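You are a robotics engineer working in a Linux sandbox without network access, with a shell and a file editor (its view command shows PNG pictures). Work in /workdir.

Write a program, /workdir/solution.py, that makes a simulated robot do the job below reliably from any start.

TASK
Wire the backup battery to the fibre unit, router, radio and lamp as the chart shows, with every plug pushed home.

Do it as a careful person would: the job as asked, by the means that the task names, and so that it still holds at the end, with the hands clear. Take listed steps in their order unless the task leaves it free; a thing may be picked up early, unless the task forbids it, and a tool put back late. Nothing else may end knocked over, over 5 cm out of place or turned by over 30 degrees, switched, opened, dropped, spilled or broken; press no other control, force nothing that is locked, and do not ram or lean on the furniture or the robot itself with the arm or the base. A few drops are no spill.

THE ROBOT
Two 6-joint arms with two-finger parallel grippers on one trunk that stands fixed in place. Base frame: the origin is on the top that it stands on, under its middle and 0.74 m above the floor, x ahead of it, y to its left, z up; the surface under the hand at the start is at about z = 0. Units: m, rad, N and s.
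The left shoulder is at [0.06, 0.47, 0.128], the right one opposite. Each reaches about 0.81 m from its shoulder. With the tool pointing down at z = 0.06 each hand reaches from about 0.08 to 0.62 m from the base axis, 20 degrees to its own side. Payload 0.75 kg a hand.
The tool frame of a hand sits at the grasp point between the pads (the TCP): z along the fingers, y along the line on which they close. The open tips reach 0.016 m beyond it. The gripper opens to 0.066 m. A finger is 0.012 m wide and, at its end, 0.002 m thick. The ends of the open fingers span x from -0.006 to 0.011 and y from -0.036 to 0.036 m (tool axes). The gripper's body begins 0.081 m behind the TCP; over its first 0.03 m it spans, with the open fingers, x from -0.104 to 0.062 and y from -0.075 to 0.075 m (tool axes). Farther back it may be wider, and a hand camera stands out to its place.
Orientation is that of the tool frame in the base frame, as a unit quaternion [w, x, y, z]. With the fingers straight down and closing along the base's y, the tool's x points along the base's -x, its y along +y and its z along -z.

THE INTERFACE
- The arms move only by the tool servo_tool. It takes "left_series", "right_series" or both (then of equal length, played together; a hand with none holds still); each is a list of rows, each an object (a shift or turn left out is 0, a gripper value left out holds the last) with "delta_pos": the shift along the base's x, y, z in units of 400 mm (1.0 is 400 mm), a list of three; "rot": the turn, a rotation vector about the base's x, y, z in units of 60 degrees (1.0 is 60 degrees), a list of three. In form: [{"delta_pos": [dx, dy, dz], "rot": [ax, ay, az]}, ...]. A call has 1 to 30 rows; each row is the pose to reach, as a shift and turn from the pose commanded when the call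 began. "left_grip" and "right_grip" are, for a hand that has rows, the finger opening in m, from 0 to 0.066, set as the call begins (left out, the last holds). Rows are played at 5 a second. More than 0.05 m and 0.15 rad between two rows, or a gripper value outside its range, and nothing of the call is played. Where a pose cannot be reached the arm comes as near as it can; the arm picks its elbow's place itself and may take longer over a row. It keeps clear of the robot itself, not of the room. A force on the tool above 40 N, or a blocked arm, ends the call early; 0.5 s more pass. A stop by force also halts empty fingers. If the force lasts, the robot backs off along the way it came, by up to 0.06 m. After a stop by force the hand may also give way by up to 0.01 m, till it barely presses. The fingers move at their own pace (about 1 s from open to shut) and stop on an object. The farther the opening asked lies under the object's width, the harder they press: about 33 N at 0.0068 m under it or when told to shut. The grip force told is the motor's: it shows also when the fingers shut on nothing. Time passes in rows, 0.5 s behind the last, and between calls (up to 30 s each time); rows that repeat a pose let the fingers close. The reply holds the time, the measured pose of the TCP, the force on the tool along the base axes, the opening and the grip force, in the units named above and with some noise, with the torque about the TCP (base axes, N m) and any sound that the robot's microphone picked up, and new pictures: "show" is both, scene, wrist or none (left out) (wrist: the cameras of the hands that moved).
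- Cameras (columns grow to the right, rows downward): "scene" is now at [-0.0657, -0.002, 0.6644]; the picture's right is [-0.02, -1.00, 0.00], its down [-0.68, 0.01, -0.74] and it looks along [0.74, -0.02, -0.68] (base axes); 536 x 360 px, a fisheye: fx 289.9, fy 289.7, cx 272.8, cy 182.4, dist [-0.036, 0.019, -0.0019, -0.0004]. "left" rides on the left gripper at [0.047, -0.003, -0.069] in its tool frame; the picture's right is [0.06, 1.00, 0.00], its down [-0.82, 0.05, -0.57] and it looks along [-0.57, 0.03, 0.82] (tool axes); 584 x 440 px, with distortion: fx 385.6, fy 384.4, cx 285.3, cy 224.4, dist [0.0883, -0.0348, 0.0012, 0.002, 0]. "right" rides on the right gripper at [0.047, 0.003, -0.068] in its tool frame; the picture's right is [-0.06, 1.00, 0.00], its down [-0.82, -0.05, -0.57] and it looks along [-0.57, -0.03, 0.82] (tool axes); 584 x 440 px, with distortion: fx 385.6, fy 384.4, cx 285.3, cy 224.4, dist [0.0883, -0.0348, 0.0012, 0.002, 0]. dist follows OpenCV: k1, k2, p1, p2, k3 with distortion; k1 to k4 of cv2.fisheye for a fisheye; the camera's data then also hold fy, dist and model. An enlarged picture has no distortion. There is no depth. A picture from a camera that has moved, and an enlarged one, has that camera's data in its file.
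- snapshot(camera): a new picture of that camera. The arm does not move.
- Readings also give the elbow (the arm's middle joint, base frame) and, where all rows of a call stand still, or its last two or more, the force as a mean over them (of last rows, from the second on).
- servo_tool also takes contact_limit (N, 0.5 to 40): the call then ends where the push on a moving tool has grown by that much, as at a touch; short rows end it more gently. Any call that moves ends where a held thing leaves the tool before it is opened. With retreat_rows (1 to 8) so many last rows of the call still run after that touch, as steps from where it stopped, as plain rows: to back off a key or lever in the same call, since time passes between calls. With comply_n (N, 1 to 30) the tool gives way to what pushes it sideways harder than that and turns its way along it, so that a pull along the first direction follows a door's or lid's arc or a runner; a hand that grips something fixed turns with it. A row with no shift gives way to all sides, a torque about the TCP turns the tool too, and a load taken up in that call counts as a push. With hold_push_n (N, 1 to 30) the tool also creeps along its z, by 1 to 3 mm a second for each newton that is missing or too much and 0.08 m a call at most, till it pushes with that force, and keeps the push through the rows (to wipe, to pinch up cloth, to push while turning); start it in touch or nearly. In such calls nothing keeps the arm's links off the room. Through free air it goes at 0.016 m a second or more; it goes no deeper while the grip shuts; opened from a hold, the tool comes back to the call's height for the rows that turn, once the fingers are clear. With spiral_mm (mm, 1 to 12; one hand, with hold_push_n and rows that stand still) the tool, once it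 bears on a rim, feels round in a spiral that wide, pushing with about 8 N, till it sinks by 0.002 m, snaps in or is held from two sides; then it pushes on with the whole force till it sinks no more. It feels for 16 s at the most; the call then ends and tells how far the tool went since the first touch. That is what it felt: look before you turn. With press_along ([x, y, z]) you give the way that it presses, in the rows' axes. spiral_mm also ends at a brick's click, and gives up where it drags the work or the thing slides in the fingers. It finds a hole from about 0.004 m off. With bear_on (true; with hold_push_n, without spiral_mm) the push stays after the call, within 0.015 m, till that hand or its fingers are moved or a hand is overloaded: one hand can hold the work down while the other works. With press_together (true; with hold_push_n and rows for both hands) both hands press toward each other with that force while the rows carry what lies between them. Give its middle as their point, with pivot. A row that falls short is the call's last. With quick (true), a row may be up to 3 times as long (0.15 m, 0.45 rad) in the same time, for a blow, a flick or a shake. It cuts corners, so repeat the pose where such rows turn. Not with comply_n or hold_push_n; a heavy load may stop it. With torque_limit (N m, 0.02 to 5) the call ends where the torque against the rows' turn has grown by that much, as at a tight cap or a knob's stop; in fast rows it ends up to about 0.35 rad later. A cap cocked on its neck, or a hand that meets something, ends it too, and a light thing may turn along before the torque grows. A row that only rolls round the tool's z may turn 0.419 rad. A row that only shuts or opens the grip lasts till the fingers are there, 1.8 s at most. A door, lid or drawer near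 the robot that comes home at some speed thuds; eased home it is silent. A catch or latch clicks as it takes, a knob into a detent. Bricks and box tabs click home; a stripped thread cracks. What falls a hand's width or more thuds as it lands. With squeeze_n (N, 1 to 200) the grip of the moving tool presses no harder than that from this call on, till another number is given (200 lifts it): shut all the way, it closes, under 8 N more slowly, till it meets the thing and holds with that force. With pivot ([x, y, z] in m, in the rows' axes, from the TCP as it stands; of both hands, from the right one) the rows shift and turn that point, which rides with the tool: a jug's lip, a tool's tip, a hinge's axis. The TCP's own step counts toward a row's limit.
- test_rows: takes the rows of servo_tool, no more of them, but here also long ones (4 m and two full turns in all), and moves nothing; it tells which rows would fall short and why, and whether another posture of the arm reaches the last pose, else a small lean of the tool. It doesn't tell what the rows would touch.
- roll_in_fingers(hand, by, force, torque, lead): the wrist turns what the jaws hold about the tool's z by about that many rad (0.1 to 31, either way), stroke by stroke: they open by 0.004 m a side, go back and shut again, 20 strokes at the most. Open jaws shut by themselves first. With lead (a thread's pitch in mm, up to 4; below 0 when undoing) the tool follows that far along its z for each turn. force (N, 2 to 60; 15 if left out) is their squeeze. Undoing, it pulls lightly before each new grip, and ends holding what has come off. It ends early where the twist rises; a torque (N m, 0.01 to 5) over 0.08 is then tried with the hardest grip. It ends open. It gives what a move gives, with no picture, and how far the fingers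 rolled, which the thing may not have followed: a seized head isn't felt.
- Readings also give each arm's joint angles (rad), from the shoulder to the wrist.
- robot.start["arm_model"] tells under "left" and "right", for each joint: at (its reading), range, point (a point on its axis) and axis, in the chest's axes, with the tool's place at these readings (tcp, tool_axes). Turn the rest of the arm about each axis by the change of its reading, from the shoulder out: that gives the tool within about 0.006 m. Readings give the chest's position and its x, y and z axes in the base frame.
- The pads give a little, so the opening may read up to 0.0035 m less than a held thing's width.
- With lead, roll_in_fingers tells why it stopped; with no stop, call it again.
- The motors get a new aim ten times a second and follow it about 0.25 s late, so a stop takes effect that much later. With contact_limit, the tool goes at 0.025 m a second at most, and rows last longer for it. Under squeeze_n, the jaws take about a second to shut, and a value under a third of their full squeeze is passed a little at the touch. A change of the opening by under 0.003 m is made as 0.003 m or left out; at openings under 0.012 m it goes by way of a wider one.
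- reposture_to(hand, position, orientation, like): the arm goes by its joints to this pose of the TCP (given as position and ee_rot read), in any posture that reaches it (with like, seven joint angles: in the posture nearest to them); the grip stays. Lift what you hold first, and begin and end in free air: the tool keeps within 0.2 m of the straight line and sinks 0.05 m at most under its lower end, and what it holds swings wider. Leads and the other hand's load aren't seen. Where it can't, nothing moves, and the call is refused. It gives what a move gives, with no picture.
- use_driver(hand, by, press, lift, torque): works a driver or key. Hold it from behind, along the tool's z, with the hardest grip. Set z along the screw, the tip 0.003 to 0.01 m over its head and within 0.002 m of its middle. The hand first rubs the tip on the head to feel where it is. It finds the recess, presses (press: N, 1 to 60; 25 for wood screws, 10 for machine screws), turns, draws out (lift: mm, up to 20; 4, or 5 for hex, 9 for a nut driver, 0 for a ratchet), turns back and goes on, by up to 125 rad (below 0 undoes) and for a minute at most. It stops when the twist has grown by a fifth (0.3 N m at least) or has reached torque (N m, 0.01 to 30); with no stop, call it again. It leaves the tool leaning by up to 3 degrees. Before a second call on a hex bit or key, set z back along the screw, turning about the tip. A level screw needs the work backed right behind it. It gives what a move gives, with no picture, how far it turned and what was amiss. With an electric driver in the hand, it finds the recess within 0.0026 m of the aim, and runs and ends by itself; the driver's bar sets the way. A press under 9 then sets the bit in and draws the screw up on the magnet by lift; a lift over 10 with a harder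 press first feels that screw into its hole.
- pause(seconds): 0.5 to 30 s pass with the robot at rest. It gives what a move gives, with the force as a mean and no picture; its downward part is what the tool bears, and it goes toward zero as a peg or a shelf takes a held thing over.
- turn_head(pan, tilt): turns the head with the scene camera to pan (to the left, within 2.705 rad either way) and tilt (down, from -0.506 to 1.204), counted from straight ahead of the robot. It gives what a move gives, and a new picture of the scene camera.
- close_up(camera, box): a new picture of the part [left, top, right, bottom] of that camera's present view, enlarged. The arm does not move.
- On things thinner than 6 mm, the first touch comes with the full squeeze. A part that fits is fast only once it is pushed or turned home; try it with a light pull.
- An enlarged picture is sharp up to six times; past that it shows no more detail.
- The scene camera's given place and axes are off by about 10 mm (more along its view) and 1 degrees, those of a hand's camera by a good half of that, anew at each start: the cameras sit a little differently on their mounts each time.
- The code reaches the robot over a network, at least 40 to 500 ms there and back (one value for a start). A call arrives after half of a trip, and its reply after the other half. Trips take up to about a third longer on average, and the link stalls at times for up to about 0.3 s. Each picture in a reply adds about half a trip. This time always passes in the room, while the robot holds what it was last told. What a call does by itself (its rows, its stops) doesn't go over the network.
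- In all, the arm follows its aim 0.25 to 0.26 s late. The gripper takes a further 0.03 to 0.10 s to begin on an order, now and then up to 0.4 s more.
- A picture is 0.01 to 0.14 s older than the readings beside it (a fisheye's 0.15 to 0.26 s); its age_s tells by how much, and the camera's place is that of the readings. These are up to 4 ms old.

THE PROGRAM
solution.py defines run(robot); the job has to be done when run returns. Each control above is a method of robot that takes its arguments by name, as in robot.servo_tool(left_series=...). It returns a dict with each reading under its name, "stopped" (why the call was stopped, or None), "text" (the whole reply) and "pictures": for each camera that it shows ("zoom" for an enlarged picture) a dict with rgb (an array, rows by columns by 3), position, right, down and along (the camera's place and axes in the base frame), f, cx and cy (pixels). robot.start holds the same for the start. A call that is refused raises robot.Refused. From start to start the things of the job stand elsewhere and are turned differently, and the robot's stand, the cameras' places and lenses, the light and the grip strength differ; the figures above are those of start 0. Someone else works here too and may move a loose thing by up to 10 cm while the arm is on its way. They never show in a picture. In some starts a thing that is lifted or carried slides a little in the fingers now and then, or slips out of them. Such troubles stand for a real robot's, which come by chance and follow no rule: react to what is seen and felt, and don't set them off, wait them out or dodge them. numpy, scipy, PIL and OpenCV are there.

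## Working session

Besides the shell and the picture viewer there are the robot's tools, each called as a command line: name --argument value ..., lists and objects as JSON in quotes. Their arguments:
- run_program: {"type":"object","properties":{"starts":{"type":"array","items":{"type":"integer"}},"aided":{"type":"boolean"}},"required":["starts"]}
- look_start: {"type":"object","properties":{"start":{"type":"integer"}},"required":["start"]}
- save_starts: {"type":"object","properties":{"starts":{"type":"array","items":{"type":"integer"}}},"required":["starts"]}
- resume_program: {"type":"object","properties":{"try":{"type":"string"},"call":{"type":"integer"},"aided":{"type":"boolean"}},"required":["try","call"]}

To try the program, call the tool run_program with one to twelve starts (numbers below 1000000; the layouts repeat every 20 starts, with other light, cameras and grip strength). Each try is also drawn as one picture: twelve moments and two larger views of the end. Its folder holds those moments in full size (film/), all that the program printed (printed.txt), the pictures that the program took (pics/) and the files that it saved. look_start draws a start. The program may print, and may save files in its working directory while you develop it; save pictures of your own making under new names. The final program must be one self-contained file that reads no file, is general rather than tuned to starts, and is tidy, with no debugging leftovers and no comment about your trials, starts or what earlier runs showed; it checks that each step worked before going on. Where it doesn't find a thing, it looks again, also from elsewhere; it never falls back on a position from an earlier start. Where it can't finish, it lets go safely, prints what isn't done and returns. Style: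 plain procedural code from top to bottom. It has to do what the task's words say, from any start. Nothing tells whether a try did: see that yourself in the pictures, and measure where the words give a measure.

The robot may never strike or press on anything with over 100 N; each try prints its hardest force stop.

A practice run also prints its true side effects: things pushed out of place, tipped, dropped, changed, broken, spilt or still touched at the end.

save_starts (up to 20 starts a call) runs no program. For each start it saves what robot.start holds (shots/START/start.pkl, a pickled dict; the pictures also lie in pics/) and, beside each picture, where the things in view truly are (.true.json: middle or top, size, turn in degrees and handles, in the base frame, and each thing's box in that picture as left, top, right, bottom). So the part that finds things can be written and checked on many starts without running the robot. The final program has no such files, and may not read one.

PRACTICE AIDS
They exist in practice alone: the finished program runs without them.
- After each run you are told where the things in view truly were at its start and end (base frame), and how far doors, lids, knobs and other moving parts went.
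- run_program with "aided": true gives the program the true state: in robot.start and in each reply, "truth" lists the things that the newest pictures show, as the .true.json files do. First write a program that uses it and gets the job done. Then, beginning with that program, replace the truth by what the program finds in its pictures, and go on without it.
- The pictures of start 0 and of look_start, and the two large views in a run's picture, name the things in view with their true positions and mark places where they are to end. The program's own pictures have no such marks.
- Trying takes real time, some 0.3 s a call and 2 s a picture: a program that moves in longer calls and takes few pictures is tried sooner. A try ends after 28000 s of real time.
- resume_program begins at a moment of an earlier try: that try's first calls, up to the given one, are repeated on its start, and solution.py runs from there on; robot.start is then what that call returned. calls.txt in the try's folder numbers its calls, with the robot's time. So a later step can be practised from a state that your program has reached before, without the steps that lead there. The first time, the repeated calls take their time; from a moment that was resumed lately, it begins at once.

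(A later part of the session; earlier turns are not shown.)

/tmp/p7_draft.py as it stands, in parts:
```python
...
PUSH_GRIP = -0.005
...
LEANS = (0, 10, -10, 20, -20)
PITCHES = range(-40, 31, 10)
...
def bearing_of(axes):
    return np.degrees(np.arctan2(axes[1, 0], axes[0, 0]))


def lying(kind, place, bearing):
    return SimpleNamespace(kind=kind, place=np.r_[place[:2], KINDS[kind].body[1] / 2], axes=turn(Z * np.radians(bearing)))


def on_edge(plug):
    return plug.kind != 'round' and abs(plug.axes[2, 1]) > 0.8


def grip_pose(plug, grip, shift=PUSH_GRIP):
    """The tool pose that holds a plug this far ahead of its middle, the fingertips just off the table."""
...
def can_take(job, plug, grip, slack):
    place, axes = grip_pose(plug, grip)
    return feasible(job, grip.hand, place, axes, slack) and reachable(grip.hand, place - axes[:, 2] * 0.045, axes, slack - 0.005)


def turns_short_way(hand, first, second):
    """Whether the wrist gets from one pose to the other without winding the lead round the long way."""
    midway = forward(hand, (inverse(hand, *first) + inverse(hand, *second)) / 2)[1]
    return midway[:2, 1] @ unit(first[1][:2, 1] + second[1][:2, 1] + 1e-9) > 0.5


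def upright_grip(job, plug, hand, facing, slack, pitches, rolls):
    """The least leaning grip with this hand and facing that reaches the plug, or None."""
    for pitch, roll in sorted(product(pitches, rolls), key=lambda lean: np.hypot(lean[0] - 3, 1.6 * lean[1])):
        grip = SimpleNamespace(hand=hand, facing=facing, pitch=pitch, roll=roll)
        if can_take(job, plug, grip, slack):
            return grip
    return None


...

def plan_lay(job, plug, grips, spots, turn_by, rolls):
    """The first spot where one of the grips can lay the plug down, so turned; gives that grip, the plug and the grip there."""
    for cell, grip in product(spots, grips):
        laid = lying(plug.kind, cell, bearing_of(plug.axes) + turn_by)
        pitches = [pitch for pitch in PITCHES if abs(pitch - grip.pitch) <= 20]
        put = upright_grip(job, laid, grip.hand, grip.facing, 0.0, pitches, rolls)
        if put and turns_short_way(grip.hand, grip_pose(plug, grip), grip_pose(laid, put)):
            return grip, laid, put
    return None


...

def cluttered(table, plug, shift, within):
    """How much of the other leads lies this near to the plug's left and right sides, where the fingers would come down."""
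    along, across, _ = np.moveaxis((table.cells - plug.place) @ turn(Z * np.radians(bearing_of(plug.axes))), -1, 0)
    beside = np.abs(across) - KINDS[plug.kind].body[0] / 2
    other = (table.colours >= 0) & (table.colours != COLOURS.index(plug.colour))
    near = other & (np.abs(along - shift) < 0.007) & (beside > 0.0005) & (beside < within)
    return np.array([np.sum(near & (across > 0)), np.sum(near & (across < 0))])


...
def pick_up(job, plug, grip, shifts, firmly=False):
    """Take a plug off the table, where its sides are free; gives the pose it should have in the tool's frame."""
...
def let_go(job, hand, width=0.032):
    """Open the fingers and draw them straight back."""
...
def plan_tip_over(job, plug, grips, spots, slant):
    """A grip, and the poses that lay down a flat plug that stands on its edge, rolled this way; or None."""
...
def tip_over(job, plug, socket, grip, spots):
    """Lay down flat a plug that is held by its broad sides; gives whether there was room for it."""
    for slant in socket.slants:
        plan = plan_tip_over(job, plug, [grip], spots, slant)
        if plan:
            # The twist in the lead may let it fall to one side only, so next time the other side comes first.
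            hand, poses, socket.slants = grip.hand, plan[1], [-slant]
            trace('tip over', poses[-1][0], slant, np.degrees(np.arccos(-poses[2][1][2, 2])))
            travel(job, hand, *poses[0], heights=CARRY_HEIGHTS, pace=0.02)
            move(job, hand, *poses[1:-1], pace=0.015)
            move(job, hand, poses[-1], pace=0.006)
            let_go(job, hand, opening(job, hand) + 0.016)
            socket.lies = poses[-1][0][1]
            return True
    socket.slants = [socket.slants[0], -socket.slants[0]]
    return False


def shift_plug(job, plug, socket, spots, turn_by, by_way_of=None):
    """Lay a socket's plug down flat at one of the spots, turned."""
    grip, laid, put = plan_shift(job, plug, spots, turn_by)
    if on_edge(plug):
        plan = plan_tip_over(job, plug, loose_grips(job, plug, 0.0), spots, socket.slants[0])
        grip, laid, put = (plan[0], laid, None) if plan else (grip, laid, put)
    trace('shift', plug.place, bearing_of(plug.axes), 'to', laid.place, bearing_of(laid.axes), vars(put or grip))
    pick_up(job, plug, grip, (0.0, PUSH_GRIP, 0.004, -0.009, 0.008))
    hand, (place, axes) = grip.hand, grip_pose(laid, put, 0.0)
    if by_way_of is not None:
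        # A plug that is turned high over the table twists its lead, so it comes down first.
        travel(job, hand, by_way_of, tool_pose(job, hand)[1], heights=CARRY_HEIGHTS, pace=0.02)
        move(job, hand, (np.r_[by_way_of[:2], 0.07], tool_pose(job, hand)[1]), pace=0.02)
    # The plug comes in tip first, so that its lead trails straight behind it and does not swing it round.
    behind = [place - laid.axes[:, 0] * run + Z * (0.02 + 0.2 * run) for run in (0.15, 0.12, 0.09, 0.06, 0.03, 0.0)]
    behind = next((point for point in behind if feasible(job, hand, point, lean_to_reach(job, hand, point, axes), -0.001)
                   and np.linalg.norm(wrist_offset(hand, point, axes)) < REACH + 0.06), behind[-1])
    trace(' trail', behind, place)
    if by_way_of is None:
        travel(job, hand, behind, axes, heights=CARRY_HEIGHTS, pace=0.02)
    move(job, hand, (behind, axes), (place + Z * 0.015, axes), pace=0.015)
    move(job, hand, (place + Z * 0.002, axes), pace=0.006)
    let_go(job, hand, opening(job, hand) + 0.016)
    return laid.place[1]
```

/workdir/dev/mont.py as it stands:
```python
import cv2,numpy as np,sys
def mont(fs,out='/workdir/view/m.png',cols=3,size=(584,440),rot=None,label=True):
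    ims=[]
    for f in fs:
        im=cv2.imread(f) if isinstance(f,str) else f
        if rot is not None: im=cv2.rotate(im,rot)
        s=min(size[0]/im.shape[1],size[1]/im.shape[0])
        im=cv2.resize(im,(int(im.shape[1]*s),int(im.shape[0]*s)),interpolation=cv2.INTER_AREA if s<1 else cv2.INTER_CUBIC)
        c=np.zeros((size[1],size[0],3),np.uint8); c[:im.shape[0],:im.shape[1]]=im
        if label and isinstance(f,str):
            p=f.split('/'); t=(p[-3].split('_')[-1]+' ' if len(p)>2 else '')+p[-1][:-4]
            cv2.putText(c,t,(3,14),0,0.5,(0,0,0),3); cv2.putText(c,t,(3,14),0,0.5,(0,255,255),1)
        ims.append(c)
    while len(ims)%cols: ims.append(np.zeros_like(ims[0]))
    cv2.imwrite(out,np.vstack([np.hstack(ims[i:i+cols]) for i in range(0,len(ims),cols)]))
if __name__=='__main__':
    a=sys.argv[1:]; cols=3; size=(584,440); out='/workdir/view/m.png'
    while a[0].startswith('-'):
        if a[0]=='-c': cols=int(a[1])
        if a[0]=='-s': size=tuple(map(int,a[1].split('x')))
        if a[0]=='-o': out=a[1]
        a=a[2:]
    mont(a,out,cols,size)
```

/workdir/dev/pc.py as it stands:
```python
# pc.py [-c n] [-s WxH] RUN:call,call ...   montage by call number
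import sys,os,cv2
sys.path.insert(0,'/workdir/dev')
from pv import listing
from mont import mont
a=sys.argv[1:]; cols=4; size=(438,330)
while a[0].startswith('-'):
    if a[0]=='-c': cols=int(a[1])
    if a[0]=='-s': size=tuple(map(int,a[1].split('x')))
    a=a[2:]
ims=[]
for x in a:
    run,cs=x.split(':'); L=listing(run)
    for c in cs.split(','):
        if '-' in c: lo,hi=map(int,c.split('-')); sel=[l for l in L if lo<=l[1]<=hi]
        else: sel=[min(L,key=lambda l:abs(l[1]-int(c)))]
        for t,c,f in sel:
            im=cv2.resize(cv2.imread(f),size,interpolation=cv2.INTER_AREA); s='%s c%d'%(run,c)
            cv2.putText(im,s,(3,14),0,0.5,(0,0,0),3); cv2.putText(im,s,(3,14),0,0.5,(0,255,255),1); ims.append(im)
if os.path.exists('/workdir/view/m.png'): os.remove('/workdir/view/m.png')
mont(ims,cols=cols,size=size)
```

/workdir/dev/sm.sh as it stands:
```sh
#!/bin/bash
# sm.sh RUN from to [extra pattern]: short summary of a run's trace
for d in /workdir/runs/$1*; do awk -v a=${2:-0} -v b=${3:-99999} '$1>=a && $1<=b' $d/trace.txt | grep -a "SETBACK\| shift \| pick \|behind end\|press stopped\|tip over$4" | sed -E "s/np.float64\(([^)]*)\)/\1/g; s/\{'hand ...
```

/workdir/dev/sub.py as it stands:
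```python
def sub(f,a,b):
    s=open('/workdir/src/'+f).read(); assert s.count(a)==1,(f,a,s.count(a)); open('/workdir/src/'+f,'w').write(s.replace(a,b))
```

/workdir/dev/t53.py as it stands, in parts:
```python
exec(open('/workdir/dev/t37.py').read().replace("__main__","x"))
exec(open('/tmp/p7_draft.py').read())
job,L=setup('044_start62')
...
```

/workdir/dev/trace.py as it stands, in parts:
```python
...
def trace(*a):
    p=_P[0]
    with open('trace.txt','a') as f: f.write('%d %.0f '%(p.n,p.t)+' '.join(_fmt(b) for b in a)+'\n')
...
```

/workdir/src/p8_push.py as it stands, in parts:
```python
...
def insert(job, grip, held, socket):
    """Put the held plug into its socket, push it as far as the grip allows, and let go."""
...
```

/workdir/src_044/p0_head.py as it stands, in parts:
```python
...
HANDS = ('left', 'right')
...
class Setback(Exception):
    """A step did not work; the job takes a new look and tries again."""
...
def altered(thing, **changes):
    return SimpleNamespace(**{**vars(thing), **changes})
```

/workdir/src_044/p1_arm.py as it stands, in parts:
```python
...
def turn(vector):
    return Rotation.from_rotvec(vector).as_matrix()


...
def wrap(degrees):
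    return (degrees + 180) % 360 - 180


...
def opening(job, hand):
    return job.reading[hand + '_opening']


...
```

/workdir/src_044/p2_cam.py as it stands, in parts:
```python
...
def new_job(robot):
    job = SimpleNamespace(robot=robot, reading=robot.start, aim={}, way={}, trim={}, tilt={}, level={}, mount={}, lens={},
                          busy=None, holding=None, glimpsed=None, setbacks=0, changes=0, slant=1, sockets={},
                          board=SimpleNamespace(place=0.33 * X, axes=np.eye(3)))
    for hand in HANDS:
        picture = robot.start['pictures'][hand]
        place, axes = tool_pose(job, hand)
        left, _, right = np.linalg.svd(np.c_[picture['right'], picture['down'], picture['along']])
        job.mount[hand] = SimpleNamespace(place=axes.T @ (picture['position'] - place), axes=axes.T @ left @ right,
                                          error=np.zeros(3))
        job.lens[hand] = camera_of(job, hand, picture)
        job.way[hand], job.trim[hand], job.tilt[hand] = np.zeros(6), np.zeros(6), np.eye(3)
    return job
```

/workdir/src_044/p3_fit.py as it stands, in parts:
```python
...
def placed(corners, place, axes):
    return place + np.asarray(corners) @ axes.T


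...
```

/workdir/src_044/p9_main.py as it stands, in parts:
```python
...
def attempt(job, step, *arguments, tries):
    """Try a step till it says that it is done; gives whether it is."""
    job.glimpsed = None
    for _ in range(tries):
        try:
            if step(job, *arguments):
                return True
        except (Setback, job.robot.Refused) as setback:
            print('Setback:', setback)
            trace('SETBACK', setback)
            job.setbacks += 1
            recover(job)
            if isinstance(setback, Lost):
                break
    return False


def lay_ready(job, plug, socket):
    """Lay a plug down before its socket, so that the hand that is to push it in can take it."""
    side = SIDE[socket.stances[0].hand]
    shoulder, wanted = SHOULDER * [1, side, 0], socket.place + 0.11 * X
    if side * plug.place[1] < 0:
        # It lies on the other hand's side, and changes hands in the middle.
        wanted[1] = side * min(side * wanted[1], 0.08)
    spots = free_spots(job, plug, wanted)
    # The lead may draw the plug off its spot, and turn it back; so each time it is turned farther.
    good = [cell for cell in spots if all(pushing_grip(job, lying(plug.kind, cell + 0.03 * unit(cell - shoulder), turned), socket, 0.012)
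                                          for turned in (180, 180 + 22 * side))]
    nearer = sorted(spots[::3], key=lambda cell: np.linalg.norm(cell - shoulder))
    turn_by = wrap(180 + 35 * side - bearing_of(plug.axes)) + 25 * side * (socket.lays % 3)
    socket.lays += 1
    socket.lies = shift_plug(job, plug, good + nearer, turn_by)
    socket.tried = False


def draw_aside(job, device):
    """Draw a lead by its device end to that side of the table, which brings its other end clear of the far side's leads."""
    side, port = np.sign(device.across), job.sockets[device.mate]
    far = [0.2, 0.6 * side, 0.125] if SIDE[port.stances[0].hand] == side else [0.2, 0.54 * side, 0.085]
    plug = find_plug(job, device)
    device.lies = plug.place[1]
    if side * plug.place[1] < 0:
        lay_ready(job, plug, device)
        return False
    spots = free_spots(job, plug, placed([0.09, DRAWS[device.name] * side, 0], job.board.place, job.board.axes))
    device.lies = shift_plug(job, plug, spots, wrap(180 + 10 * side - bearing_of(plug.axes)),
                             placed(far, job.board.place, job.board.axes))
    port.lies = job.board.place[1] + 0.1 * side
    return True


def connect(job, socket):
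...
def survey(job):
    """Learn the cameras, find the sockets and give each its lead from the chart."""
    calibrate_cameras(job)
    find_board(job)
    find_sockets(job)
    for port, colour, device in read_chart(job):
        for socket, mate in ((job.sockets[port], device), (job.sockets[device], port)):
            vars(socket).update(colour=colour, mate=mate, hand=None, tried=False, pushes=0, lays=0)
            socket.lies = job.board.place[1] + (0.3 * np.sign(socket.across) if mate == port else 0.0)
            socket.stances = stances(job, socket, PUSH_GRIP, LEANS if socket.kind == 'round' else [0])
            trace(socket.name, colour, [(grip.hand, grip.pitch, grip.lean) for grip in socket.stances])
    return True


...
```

```bash
cd /workdir && cat > /tmp/e3.py <<'EOF'
import sys; sys.path.insert(0,'/workdir/dev')
from sub import sub
f='p7_pick.py'
open('/workdir/src/'+f,'w').write(open('/tmp/p7_draft.py').read())
s=open('/workdir/src/'+f).read()
a=s.index('def shift_plug'); b=s.index("    if by_way_of is not None:")
s=s[:a]+'''def shift_plug(job, plug, socket, spots, turn_by, by_way_of=None):
    """Lay a socket's plug down at one of the spots, turned; gives False if it had to be tipped over instead."""
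    holds = list(product(HANDS, (0, 180)))
    tipping = on_edge(plug) and plan_tip_over(job, plug, loose_grips(job, plug, holds, 0.0, LEANS), spots, socket.slants[0])
    grip, laid, put = plan_shift(job, plug, [(tipping[0].hand, tipping[0].facing)] if tipping else holds, spots, turn_by)
    trace('shift', plug.place, bearing_of(plug.axes), 'to', laid.place, bearing_of(laid.axes), vars(put))
    pick_up(job, plug, grip, (0.0, PUSH_GRIP, 0.004, -0.009, 0.008))
    hand, (place, axes) = grip.hand, grip_pose(laid, put, 0.0)
    if plug.kind != 'round' and opening(job, hand) < 0.013 and tip_over(job, plug, socket, grip, spots):
        return False
'''+s[b:]
s=s.replace('''    let_go(job, hand, opening(job, hand) + 0.016)
    return laid.place[1]
''','''    let_go(job, hand, opening(job, hand) + 0.016)
    socket.lies = laid.place[1]
    return True
''')
a=s.index('def plan_lay'); b=s.index("def cluttered")
s=s[:a]+'''def loose_grips(job, plug, holds, slack, rolls):
    """The least leaning grip for each hand and facing, the best first; after setbacks the other facing gets its turn."""
    grips = filter(None, [upright_grip(job, plug, hand, facing, slack, PITCHES, rolls) for hand, facing in holds])
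    wanted = 180 * (job.setbacks // 2 % 2)
    return sorted(grips, key=lambda grip: np.hypot(grip.pitch, 1.6 * grip.roll) + 6 * (grip.facing != wanted))


def plan_lay(job, plug, grips, spots, turn_by, rolls):
    """The first spot where one of the grips can lay the plug down, so turned; gives that grip, the plug and the grip there."""
    for cell, grip in product(spots, grips):
        laid = lying(plug.kind, cell, bearing_of(plug.axes) + turn_by)
        pitches = [pitch for pitch in PITCHES if abs(pitch - grip.pitch) <= 20]
        put = upright_grip(job, laid, grip.hand, grip.facing, 0.0, pitches, rolls, grip.pitch)
        if put and turns_short_way(grip.hand, grip_pose(plug, grip), grip_pose(laid, put)):
            # Taken with the pitch that it is laid down with, the plug comes down level.
            alike = altered(grip, pitch=put.pitch)
            return alike if can_take(job, plug, alike, 0.012) else grip, laid, put
    return None


def plan_shift(job, plug, holds, spots, turn_by):
    """Choose a grip, one of the spots and the grip to lay the plug down there, turned as far as the wrist allows."""
    for slack, share in ((0.012, 1.0), (0.012, 0.6), (0.0, 1.0), (0.012, 0.3), (0.0, 0.5), (0.0, 0.0)):
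        # The fingers roll a flat plug with them, and too far rolled it ends on its edge.
        rolls = range(-30, 31, 10) if plug.kind == 'round' else LEANS[:3] if slack else LEANS
        plan = plan_lay(job, plug, loose_grips(job, plug, holds, slack, rolls), spots, share * turn_by, rolls)
        if plan:
            return plan
    raise Setback('the %s plug lies out of reach' % plug.colour)


'''+s[b:]
open('/workdir/src/'+f,'w').write(s)
sub(f,'''def upright_grip(job, plug, hand, facing, slack, pitches, rolls):
    """The least leaning grip with this hand and facing that reaches the plug, or None."""
    for pitch, roll in sorted(product(pitches, rolls), key=lambda lean: np.hypot(lean[0] - 3, 1.6 * lean[1])):''','''def upright_grip(job, plug, hand, facing, slack, pitches, rolls, best_pitch=3):
    """The least leaning grip with this hand and facing that reaches the plug, or None."""
    for pitch, roll in sorted(product(pitches, rolls), key=lambda lean: np.hypot(lean[0] - best_pitch, 1.6 * lean[1])):''')
f='p9_main.py'
sub(f,"    socket.lies = shift_plug(job, plug, good + nearer, turn_by)\n","    shift_plug(job, plug, socket, good + nearer, turn_by)\n")
sub(f,'''    device.lies = shift_plug(job, plug, spots, wrap(180 + 10 * side - bearing_of(plug.axes)),
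                             placed(far, job.board.place, job.board.axes))
    port.lies = job.board.place[1] + 0.1 * side
    return True
''','''    port.lies = job.board.place[1] + 0.1 * side
    return shift_plug(job, plug, device, spots, wrap(180 + 10 * side - bearing_of(plug.axes)),
                      placed(far, job.board.place, job.board.axes))
''')
sub(f,"pushes=0, lays=0)","pushes=0, lays=0, slants=[1, -1])")
sub(f,"    job.glimpsed = None\n    for _ in range(tries):","    job.glimpsed, job.setbacks = None, 0\n    for _ in range(tries):")
sub('p2_cam.py',"changes=0, slant=1, ","changes=0, ")
EOF
python3 /tmp/e3.py && bash dev/b.sh trace.py && bash dev/sm.sh 044_start69 0 800 "\|held" | cut -c1-130; bash dev/tr.sh 044_start69 white | cut -c1-130 | awk '$1>590 && $1<720'
```

```text
45 shift [0.426 0.221 0.011] 99.33 to [0.412 0.53 0.006] -170 l f0 p0 r0
48 pick orange round l f0 p0 r0 [0.426 0.215 0.006] 100.9 0.000 [0 0] [0 0]
71 pick orange flat l f180 p18 r0 [0.463 0.164 0.009] -105.3 -0.005 [17 0] [0 0]
79 held 0.949 [-2.067 0.031 13.21] [-24.13 0.236 19.69] [0.798 16.36 -0.632] 0.016
82 held 0.955 [-2.073 0.006 13.01] [-24.24 0.235 19.13] [0.740 15.44 -0.679] 0.016
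88 held 0.963 [-1.934 -0.024 12.77] [-24.07 0.163 19.02] [0.822 15.77 -0.588] 0.016
98 held 0.949 [-1.956 -0.044 12.86] [-24.08 0.067 19.16] [0.911 15.9 -0.406] 0.016
101 held 0.935 [-1.95 -0.031 12.92] [-24.1 0.074 19.12] [0.944 15.63 -0.396] 0.016
104 held 0.952 [-1.966 -0.022 12.89] [-24.05 0.049 19.32] [1.129 16.24 -0.340] 0.016
107 held 0.964 [-1.992 -0.024 12.9] [-24.1 0.046 19.24] [0.904 16 -0.302] 0.016
110 held 0.958 [-1.928 -0.027 12.84] [-24.05 -0.081 19.14] [1.087 15.89 -0.017] 0.016
125 pick orange round l f180 p22 r0 [0.430 0.509 0.004] 110.1 -0.005 [0 0] [0 0]
133 held 0.989 [-2.474 -0.195 13.78] [-24.06 -0.494 22.54] [0.142 22.1 0.726] 0.011
135 held 0.954 [-2.475 -0.216 13.79] [-24.09 -0.636 22.49] [19.95 21.87 -2.818] 0.011
141 held 0.966 [-2.564 -0.202 13.95] [-24.21 -0.584 22.57] [19.94 21.65 -2.87] 0.011
151 held 0.990 [-2.373 -0.167 13.9] [-23.73 -0.424 23.2] [19.82 23.41 -3.485] 0.011
154 held 0.975 [-2.364 -0.179 13.9] [-23.72 -0.430 23.22] [19.81 23.46 -3.508] 0.011
157 held 0.987 [-2.356 -0.167 13.86] [-23.72 -0.4 23.16] [19.8 23.37 -3.538] 0.011
160 held 0.992 [-2.193 -0.18 13.63] [-23.53 -0.356 22.99] [19.77 23.5 -3.701] 0.011
163 held 0.984 [4.446 -0.076 11] [-17.02 -0.413 20.05] [19.87 22.76 -3.174] 0.011
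178 shift [0.382 0.330 0.006] 120.6 to [0.412 0.45 0.005] -170 l f0 p0 r0
181 pick white small l f0 p-10 r10 [0.382 0.323 0.007] 120.6 0.000 [0 0] [0 0]
261 SETBACK no loose white plug is in sight
272 pick white small l f180 p26 r8 [0.413 0.449 0.005] -171.1 -0.005 [0 0] [0 0]
280 held 0.963 [-1.886 0.007 18.02] [-20.38 -0.000 26.86] [-3.82 25.56 0.888] 0.016
282 held 0.947 [-1.851 0.008 17.95] [-20.34 0.007 26.8] [-3.634 25.56 0.826] 0.016
288 held 0.958 [-1.916 0.005 18.07] [-20.44 0.003 26.85] [-3.562 25.38 0.806] 0.016
298 held 0.952 [-1.965 -0.017 18.04] [-20.53 -0.059 26.74] [-3.163 25.12 0.826] 0.016
301 held 0.931 [-1.929 -0.045 18.01] [-20.45 -0.134 26.79] [-2.966 25.34 0.925] 0.016
304 held 0.953 [-1.92 -0.045 18.13] [-20.42 -0.163 26.98] [-2.758 25.53 0.966] 0.016
307 held 0.952 [-1.872 0.016 18.12] [-20.39 -0.012 26.92] [-2.582 25.4 0.661] 0.016
310 held 0.960 [-0.729 0.016 17.51] [-19.27 0.030 26.27] [-1.952 25.27 0.399] 0.016
326 shift [0.355 -0.328 0.006] -89.69 to [0.412 -0.47 0.006] 170 r f0 p0 r0
329 pick yellow round r f0 p0 r-10 [0.350 -0.325 0.006] -90.09 0.008 [0 0] [0 0]
351 pick yellow round r f180 p18 r0 [0.397 -0.110 0.004] 129.3 -0.005 [0 21] [0 0]
359 held 0.995 [-1.48 -0.085 12.22] [-23.92 -0.151 18.48] [0.022 15.59 0.161] 0.011
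361 held 0.956 [-1.56 -0.103 12.39] [-24.04 -0.228 18.52] [-9.899 15.2 1.637] 0.011
367 held 0.986 [-1.451 -0.099 12.18] [-23.89 -0.192 18.45] [-9.907 15.55 1.59] 0.011
377 held 0.986 [-1.396 -0.047 12.5] [-23.44 0.018 20.05] [-9.933 18.86 1.488] 0.011
380 held 0.995 [-1.368 -0.058 12.45] [-23.4 0.001 20.04] [-9.929 18.97 1.515] 0.011
383 held 0.995 [-1.342 -0.126 12.22] [-23.61 -0.323 19.07] [-9.85 17.02 1.97] 0.011
386 held 0.994 [-1.226 -0.141 11.99] [-23.62 -0.280 18.43] [-9.873 15.97 1.736] 0.011
389 held 0.991 [2.549 -0.117 10.8] [-19.89 -0.310 17.07] [-9.856 15.52 1.829] 0.011
402 shift [0.435 -0.458 0.010] -131.7 to [0.427 -0.320 0.006] 145 r f0 p0 r0
406 pick yellow round r f0 p0 r0 [0.430 -0.457 0.007] -132.3 0.008 [0 0] [0 0]
427 pick yellow round r f180 p18 r0 [0.438 -0.328 0.005] 124.4 -0.005 [0 0] [0 0]
435 held 0.997 [-0.856 -0.007 12.58] [-23.02 0.287 19.75] [-0.113 17.92 -0.717] 0.011
437 held 0.971 [-0.826 -0.039 12.55] [-22.99 0.094 19.74] [-0.051 17.97 -0.323] 0.011
443 held 0.937 [-0.828 -0.040 12.57] [-23 0.072 19.74] [-0.043 17.94 -0.275] 0.011
453 held 0.954 [-0.895 -0.035 12.76] [-23.01 0.138 20.1] [-0.066 18.38 -0.424] 0.011
456 held 0.903 [-0.856 -0.050 12.74] [-22.93 0.039 20.19] [-0.031 18.64 -0.216] 0.011
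459 held 0.977 [-0.779 -0.097 12.65] [-22.84 -0.179 20.14] [0.038 18.76 0.199] 0.011
462 held 0.988 [-0.684 -0.105 12.6] [-22.75 -0.190 20.1] [0.039 18.77 0.207] 0.011
465 held 0.992 [6.571 -0.086 9.829] [-15.58 -0.083 17.06] [0.006 18.08 -0.009] 0.011
478 shift [0.366 -0.121 0.015] -71.86 to [0.412 -0.39 0.006] 170 r f0 p0 r0
481 pick blue round r f0 p10 r0 [0.369 -0.116 0.012] -78 0.000 [0 0] [0 0]
505 pick blue round r f180 p18 r0 [0.462 -0.026 0.007] 117.6 -0.005 [0 0] [0 0]
513 held 0.994 [-3.126 -0.137 13.38] [-25.31 -0.351 20.5] [0.082 17.79 0.521] 0.011
515 held 0.993 [-3.089 -0.136 13.37] [-25.27 -0.385 20.5] [-19.74 17.53 3.71] 0.011
521 held 0.989 [-3.082 -0.127 13.36] [-25.26 -0.318 20.5] [-19.76 17.56 3.572] 0.011
531 held 0.992 [-3.06 -0.075 13.28] [-25.25 -0.117 20.38] [-19.82 17.56 3.203] 0.011
534 held 0.985 [-3.048 -0.100 13.29] [-25.21 -0.135 20.48] [-19.82 17.76 3.218] 0.011
537 held 0.989 [-3.036 -0.126 13.39] [-25.17 -0.26 20.66] [-19.78 17.94 3.497] 0.011
540 held 0.992 [-2.766 -0.160 13.35] [-24.79 -0.386 20.95] [-19.73 18.74 3.866] 0.011
543 held 0.989 [-2.541 -0.157 13.33] [-24.62 -0.319 20.77] [-19.76 18.37 3.643] 0.011
556 shift [0.43 -0.394 0.009] -111 to [0.427 -0.173 0.006] 145 r f0 p0 r0
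560 pick blue round r f0 p0 r0 [0.425 -0.395 0.008] -111.7 0.008 [0 0] [0 0]
580 pick blue round r f180 p18 r0 [0.435 -0.179 0.004] 144.5 -0.005 [0 0] [0 0]
588 held 0.997 [-2.096 -0.046 13] [-24.22 0.034 20.3] [-0.031 18.28 -0.195] 0.011
590 held 0.981 [-2.333 -0.068 13.47] [-24.54 -0.067 20.51] [-0.003 17.59 -0.003] 0.011
596 held 0.983 [-2.148 -0.073 13.12] [-24.3 -0.074 20.35] [-0.002 18.1 0.002] 0.011
606 held 0.969 [-2.053 -0.080 13.05] [-24.07 -0.120 20.67] [0.014 19.08 0.098] 0.011
609 held 0.934 [-2.075 -0.084 13.1] [-24.1 -0.114 20.7] [0.010 19.03 0.075] 0.011
612 held 0.953 [-2.128 -0.093 13.2] [-24.18 -0.123 20.73] [0.010 18.86 0.075] 0.011
615 held 0.968 [-2.064 -0.089 13.14] [-24.15 -0.087 20.57] [-0.003 18.58 -0.006] 0.011
618 held 0.987 [-0.465 -0.110 12.73] [-22.6 -0.136 20] [0.008 18.18 0.064] 0.011
652 pick white flat l f180 p18 r0 [0.481 0.151 0.009] -119 -0.005 [0 0] [0 0]
660 held 0.866 [-0.454 -0.132 12.73] [-22.45 -0.381 19.45] [-0.22 16.98 0.663] 0.016
662 held 0.749 [1.265 0.020 9.686] [-20.26 -0.136 17.79] [-0.180 20.63 0.432] 0.016
668 held 0.758 [-11.71 -1.047 30.97] [-34.48 -0.068 27.84] [-4.459 -7.709 -2.749] 0.016
668 SETBACK the white plug sits badly in the fingers
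677 shift [0.402 0.070 0.012] -172.5 to [0.457 0.144 0.005] -145 l f0 p0 r0
681 pick white flat l f0 p0 r0 [0.397 0.061 0.018] -173.8 -0.009 [50 3] [32 3]
689 SETBACK the left arm stopped: : the force on the tool passed its limit at 40 N (the readings are from after the stop); th
702 shift [0.471 0.145 0.008] -148.8 to [0.427 0.144 0.005] -120 l f0 p0 r0
706 pick white flat l f0 p0 r0 [0.472 0.138 0.011] -149 0.004 [0 2] [0 2]
713 tip over [0.442 0.219 0.005] 90 -60 -1
727 pick white flat l f180 p18 r0 [0.443 0.185 0.006] 173.8 -0.005 [0 52] [0 12]
727 SETBACK the white plug cannot be taken this way
732 shift [0.443 0.185 0.006] 173.8 to [0.427 0.144 0.005] -95 l f0 p0 r0
737 pick white flat l f0 p0 r0 [0.439 0.184 0.007] 174.1 -0.005 [0 1] [0 1]
758 pick white flat l f180 p18 r0 [0.429 0.137 0.008] -126.4 -0.005 [0 0] [0 0]
766 held 0.968 [-0.983 -0.111 13.26] [-23.04 -0.217 19.77] [0.36 16.44 0.214] 0.016
768 held 0.962 [-0.995 -0.089 13.29] [-23.06 -0.091 19.79] [0.394 16.4 -0.051] 0.016
774 held 0.963 [-0.944 -0.101 13.22] [-23 -0.119 19.75] [0.428 16.49 -0.018] 0.016
784 held 0.970 [-1.016 -0.085 13.41] [-23.04 -0.128 20.05] [0.434 16.78 0.046] 0.016
787 held 0.956 [-0.956 -0.109 13.33] [-22.96 -0.171 20.02] [0.515 16.91 0.081] 0.016
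790 held 0.958 [-0.956 -0.085 13.44] [-22.93 -0.135 20.24] [0.436 17.21 0.060] 0.016
793 held 0.961 [-0.944 -0.082 13.45] [-22.9 -0.135 20.29] [0.620 17.3 0.040] 0.016
796 held 0.966 [-0.939 -0.077 13.46] [-22.91 -0.146 20.27] [0.401 17.23 0.114] 0.016
798 press stopped 17 : the force on the tool passed its limit a
799 held 0.960 [-0.836 -0.146 13.35] [-22.83 -0.377 20.08] [0.650 17.01 0.487] 0.016
658 flat [0.48, 0.152, 0.006] y152 t88 h12 small flat [0.331, 0.23, 0.043] y90 t88 h13
659 flat [0.48, 0.153, 0.043] y152 t87 h13 small flat [0.331, 0.23, 0.043] y90 t88 h13
661 flat [0.377, 0.062, 0.042] y92 t87 h13 small flat [0.331, 0.23, 0.043] y91 t88 h12
663 flat [0.376, 0.062, 0.042] y92 t87 h12 small flat [0.331, 0.23, 0.043] y91 t88 h12
664 flat [0.367, 0.06, 0.04] y91 t91 h11 small flat [0.331, 0.23, 0.042] y91 t89 h11
666 flat [0.362, 0.059, 0.041] y90 t91 h11 small flat [0.331, 0.23, 0.042] y91 t89 h11
669 flat [0.416, 0.062, 0.012] y92 t86 h13 small flat [0.331, 0.23, 0.042] y91 t89 h11
670 flat [0.409, 0.062, 0.011] y92 t96 h17 small flat [0.331, 0.23, 0.042] y91 t90 h11
671 flat [0.404, 0.066, 0.012] y96 t96 h20 small flat [0.331, 0.23, 0.042] y91 t90 h11
686 flat [0.404, 0.067, 0.01] y95 t94 h20 small flat [0.331, 0.23, 0.042] y91 t90 h11
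687 flat [0.404, 0.066, 0.009] y96 t93 h18 small flat [0.331, 0.23, 0.042] y91 t90 h11
688 flat [0.407, 0.065, 0.043] y96 t93 h17 small flat [0.331, 0.23, 0.042] y91 t90 h10
689 flat [0.475, 0.143, 0.01] y123 t90 h19 small flat [0.331, 0.231, 0.042] y91 t90 h11
707 flat [0.476, 0.142, 0.01] y123 t90 h20 small flat [0.331, 0.231, 0.042] y91 t90 h11
709 flat [0.475, 0.144, 0.01] y122 t90 h19 small flat [0.331, 0.231, 0.042] y91 t90 h11
711 flat [0.476, 0.142, 0.01] y121 t90 h20 small flat [0.331, 0.231, 0.042] y91 t90 h11
712 flat [0.476, 0.142, 0.009] y-35 t91 h18 small flat [0.331, 0.231, 0.042] y91 t91 h11
713 flat [0.478, 0.142, 0.045] y-37 t91 h17 small flat [0.331, 0.231, 0.042] y92 t91 h11
714 flat [0.448, 0.217, 0.125] y-132 t89 h18 small flat [0.331, 0.231, 0.042] y92 t90 h11
715 flat [0.45, 0.215, 0.077] y-120 t88 h17 small flat [0.331, 0.231, 0.042] y92 t90 h10
716 flat [0.452, 0.215, 0.039] y-121 t88 h20 small flat [0.331, 0.231, 0.042] y92 t90 h10
717 flat [0.451, 0.215, 0.019] y-121 t88 h20 small flat [0.331, 0.231, 0.042] y92 t90 h10
718 flat [0.452, 0.208, 0.013] y-115 t104 h30 small flat [0.331, 0.231, 0.042] y92 t90 h10
719 flat [0.445, 0.195, 0.01] y77 t90 h19 small flat [0.331, 0.231, 0.042] y92 t90 h10
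```

```bash
cd /workdir && python3 dev/pc.py -c 4 -s 420x316 044_start69:648,649,654,660,662,663,666,668,675,681,683,706; python3 dev/pc.py -c 4 -s 420x316 044_start69:647,649,654,660,662,663,666,668,675,680,683,706
```

```text
(no output)
```

View /workdir/view/m.png

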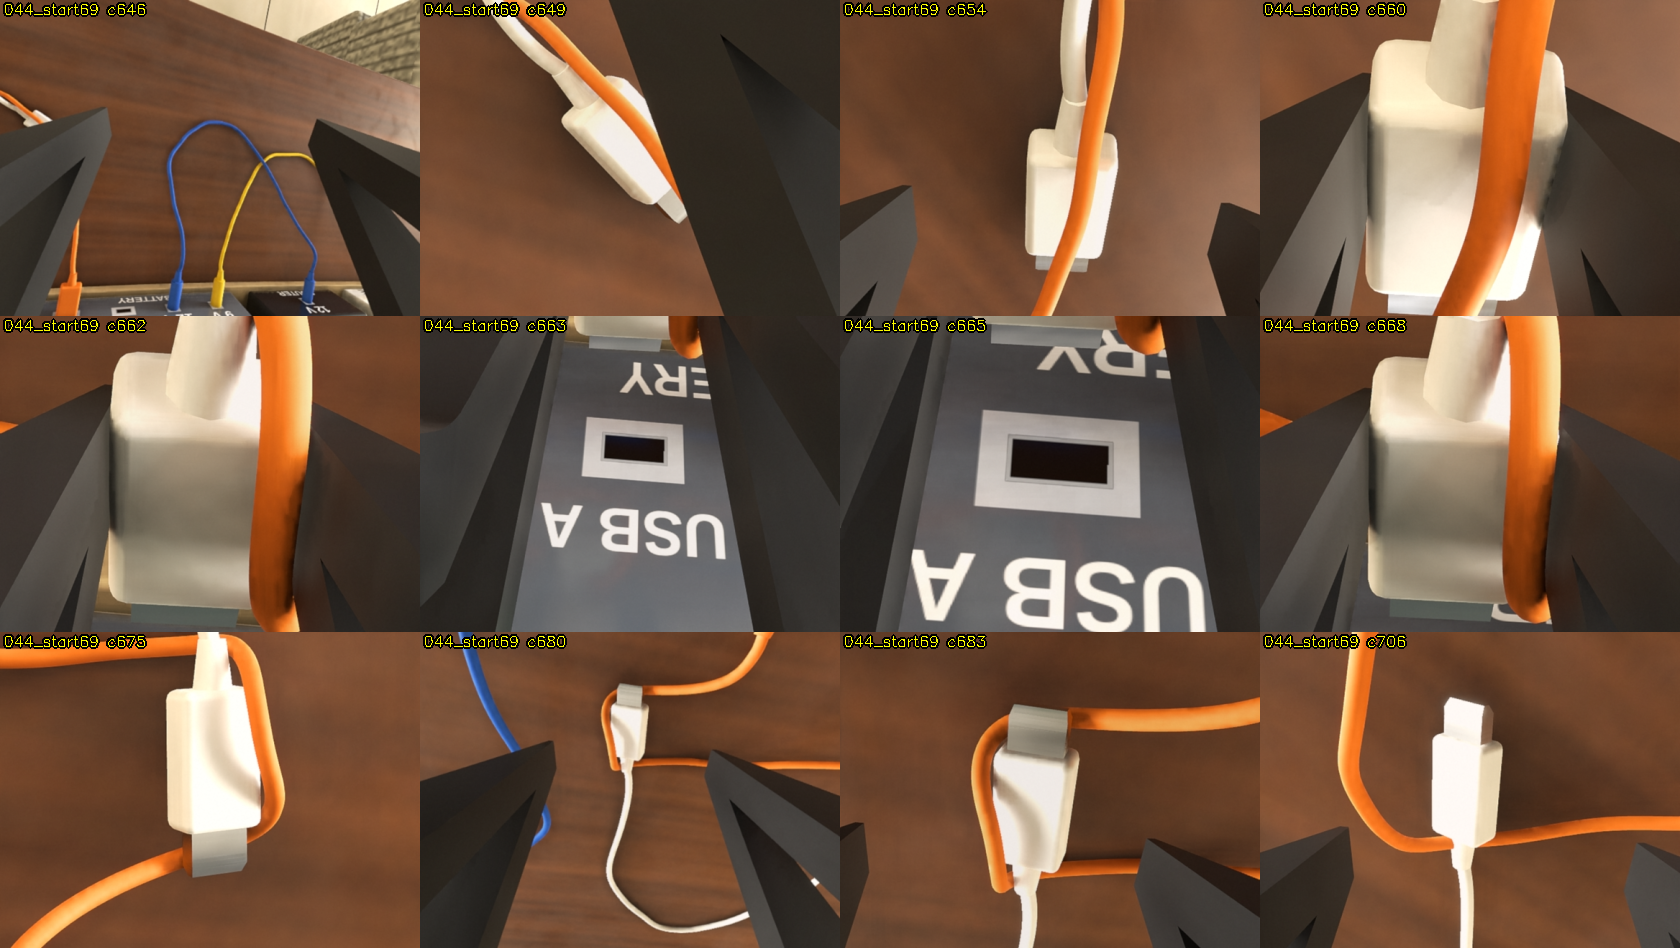

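```bash
cd /workdir && sed -i "s/^DRAWS = .*/DRAWS = {'radio': 0.42, 'lamp': 0.5, 'router': 0.42, 'fibre unit': 0.5}/" src/p9_main.py && bash dev/b.sh trace.py && rm -rf src_045 && cp -r src src_045 && grep -n "^DRAWS" solution.py
```

```text
1439:DRAWS = {'radio': 0.42, 'lamp': 0.5, 'router': 0.42, 'fibre unit': 0.5}
```

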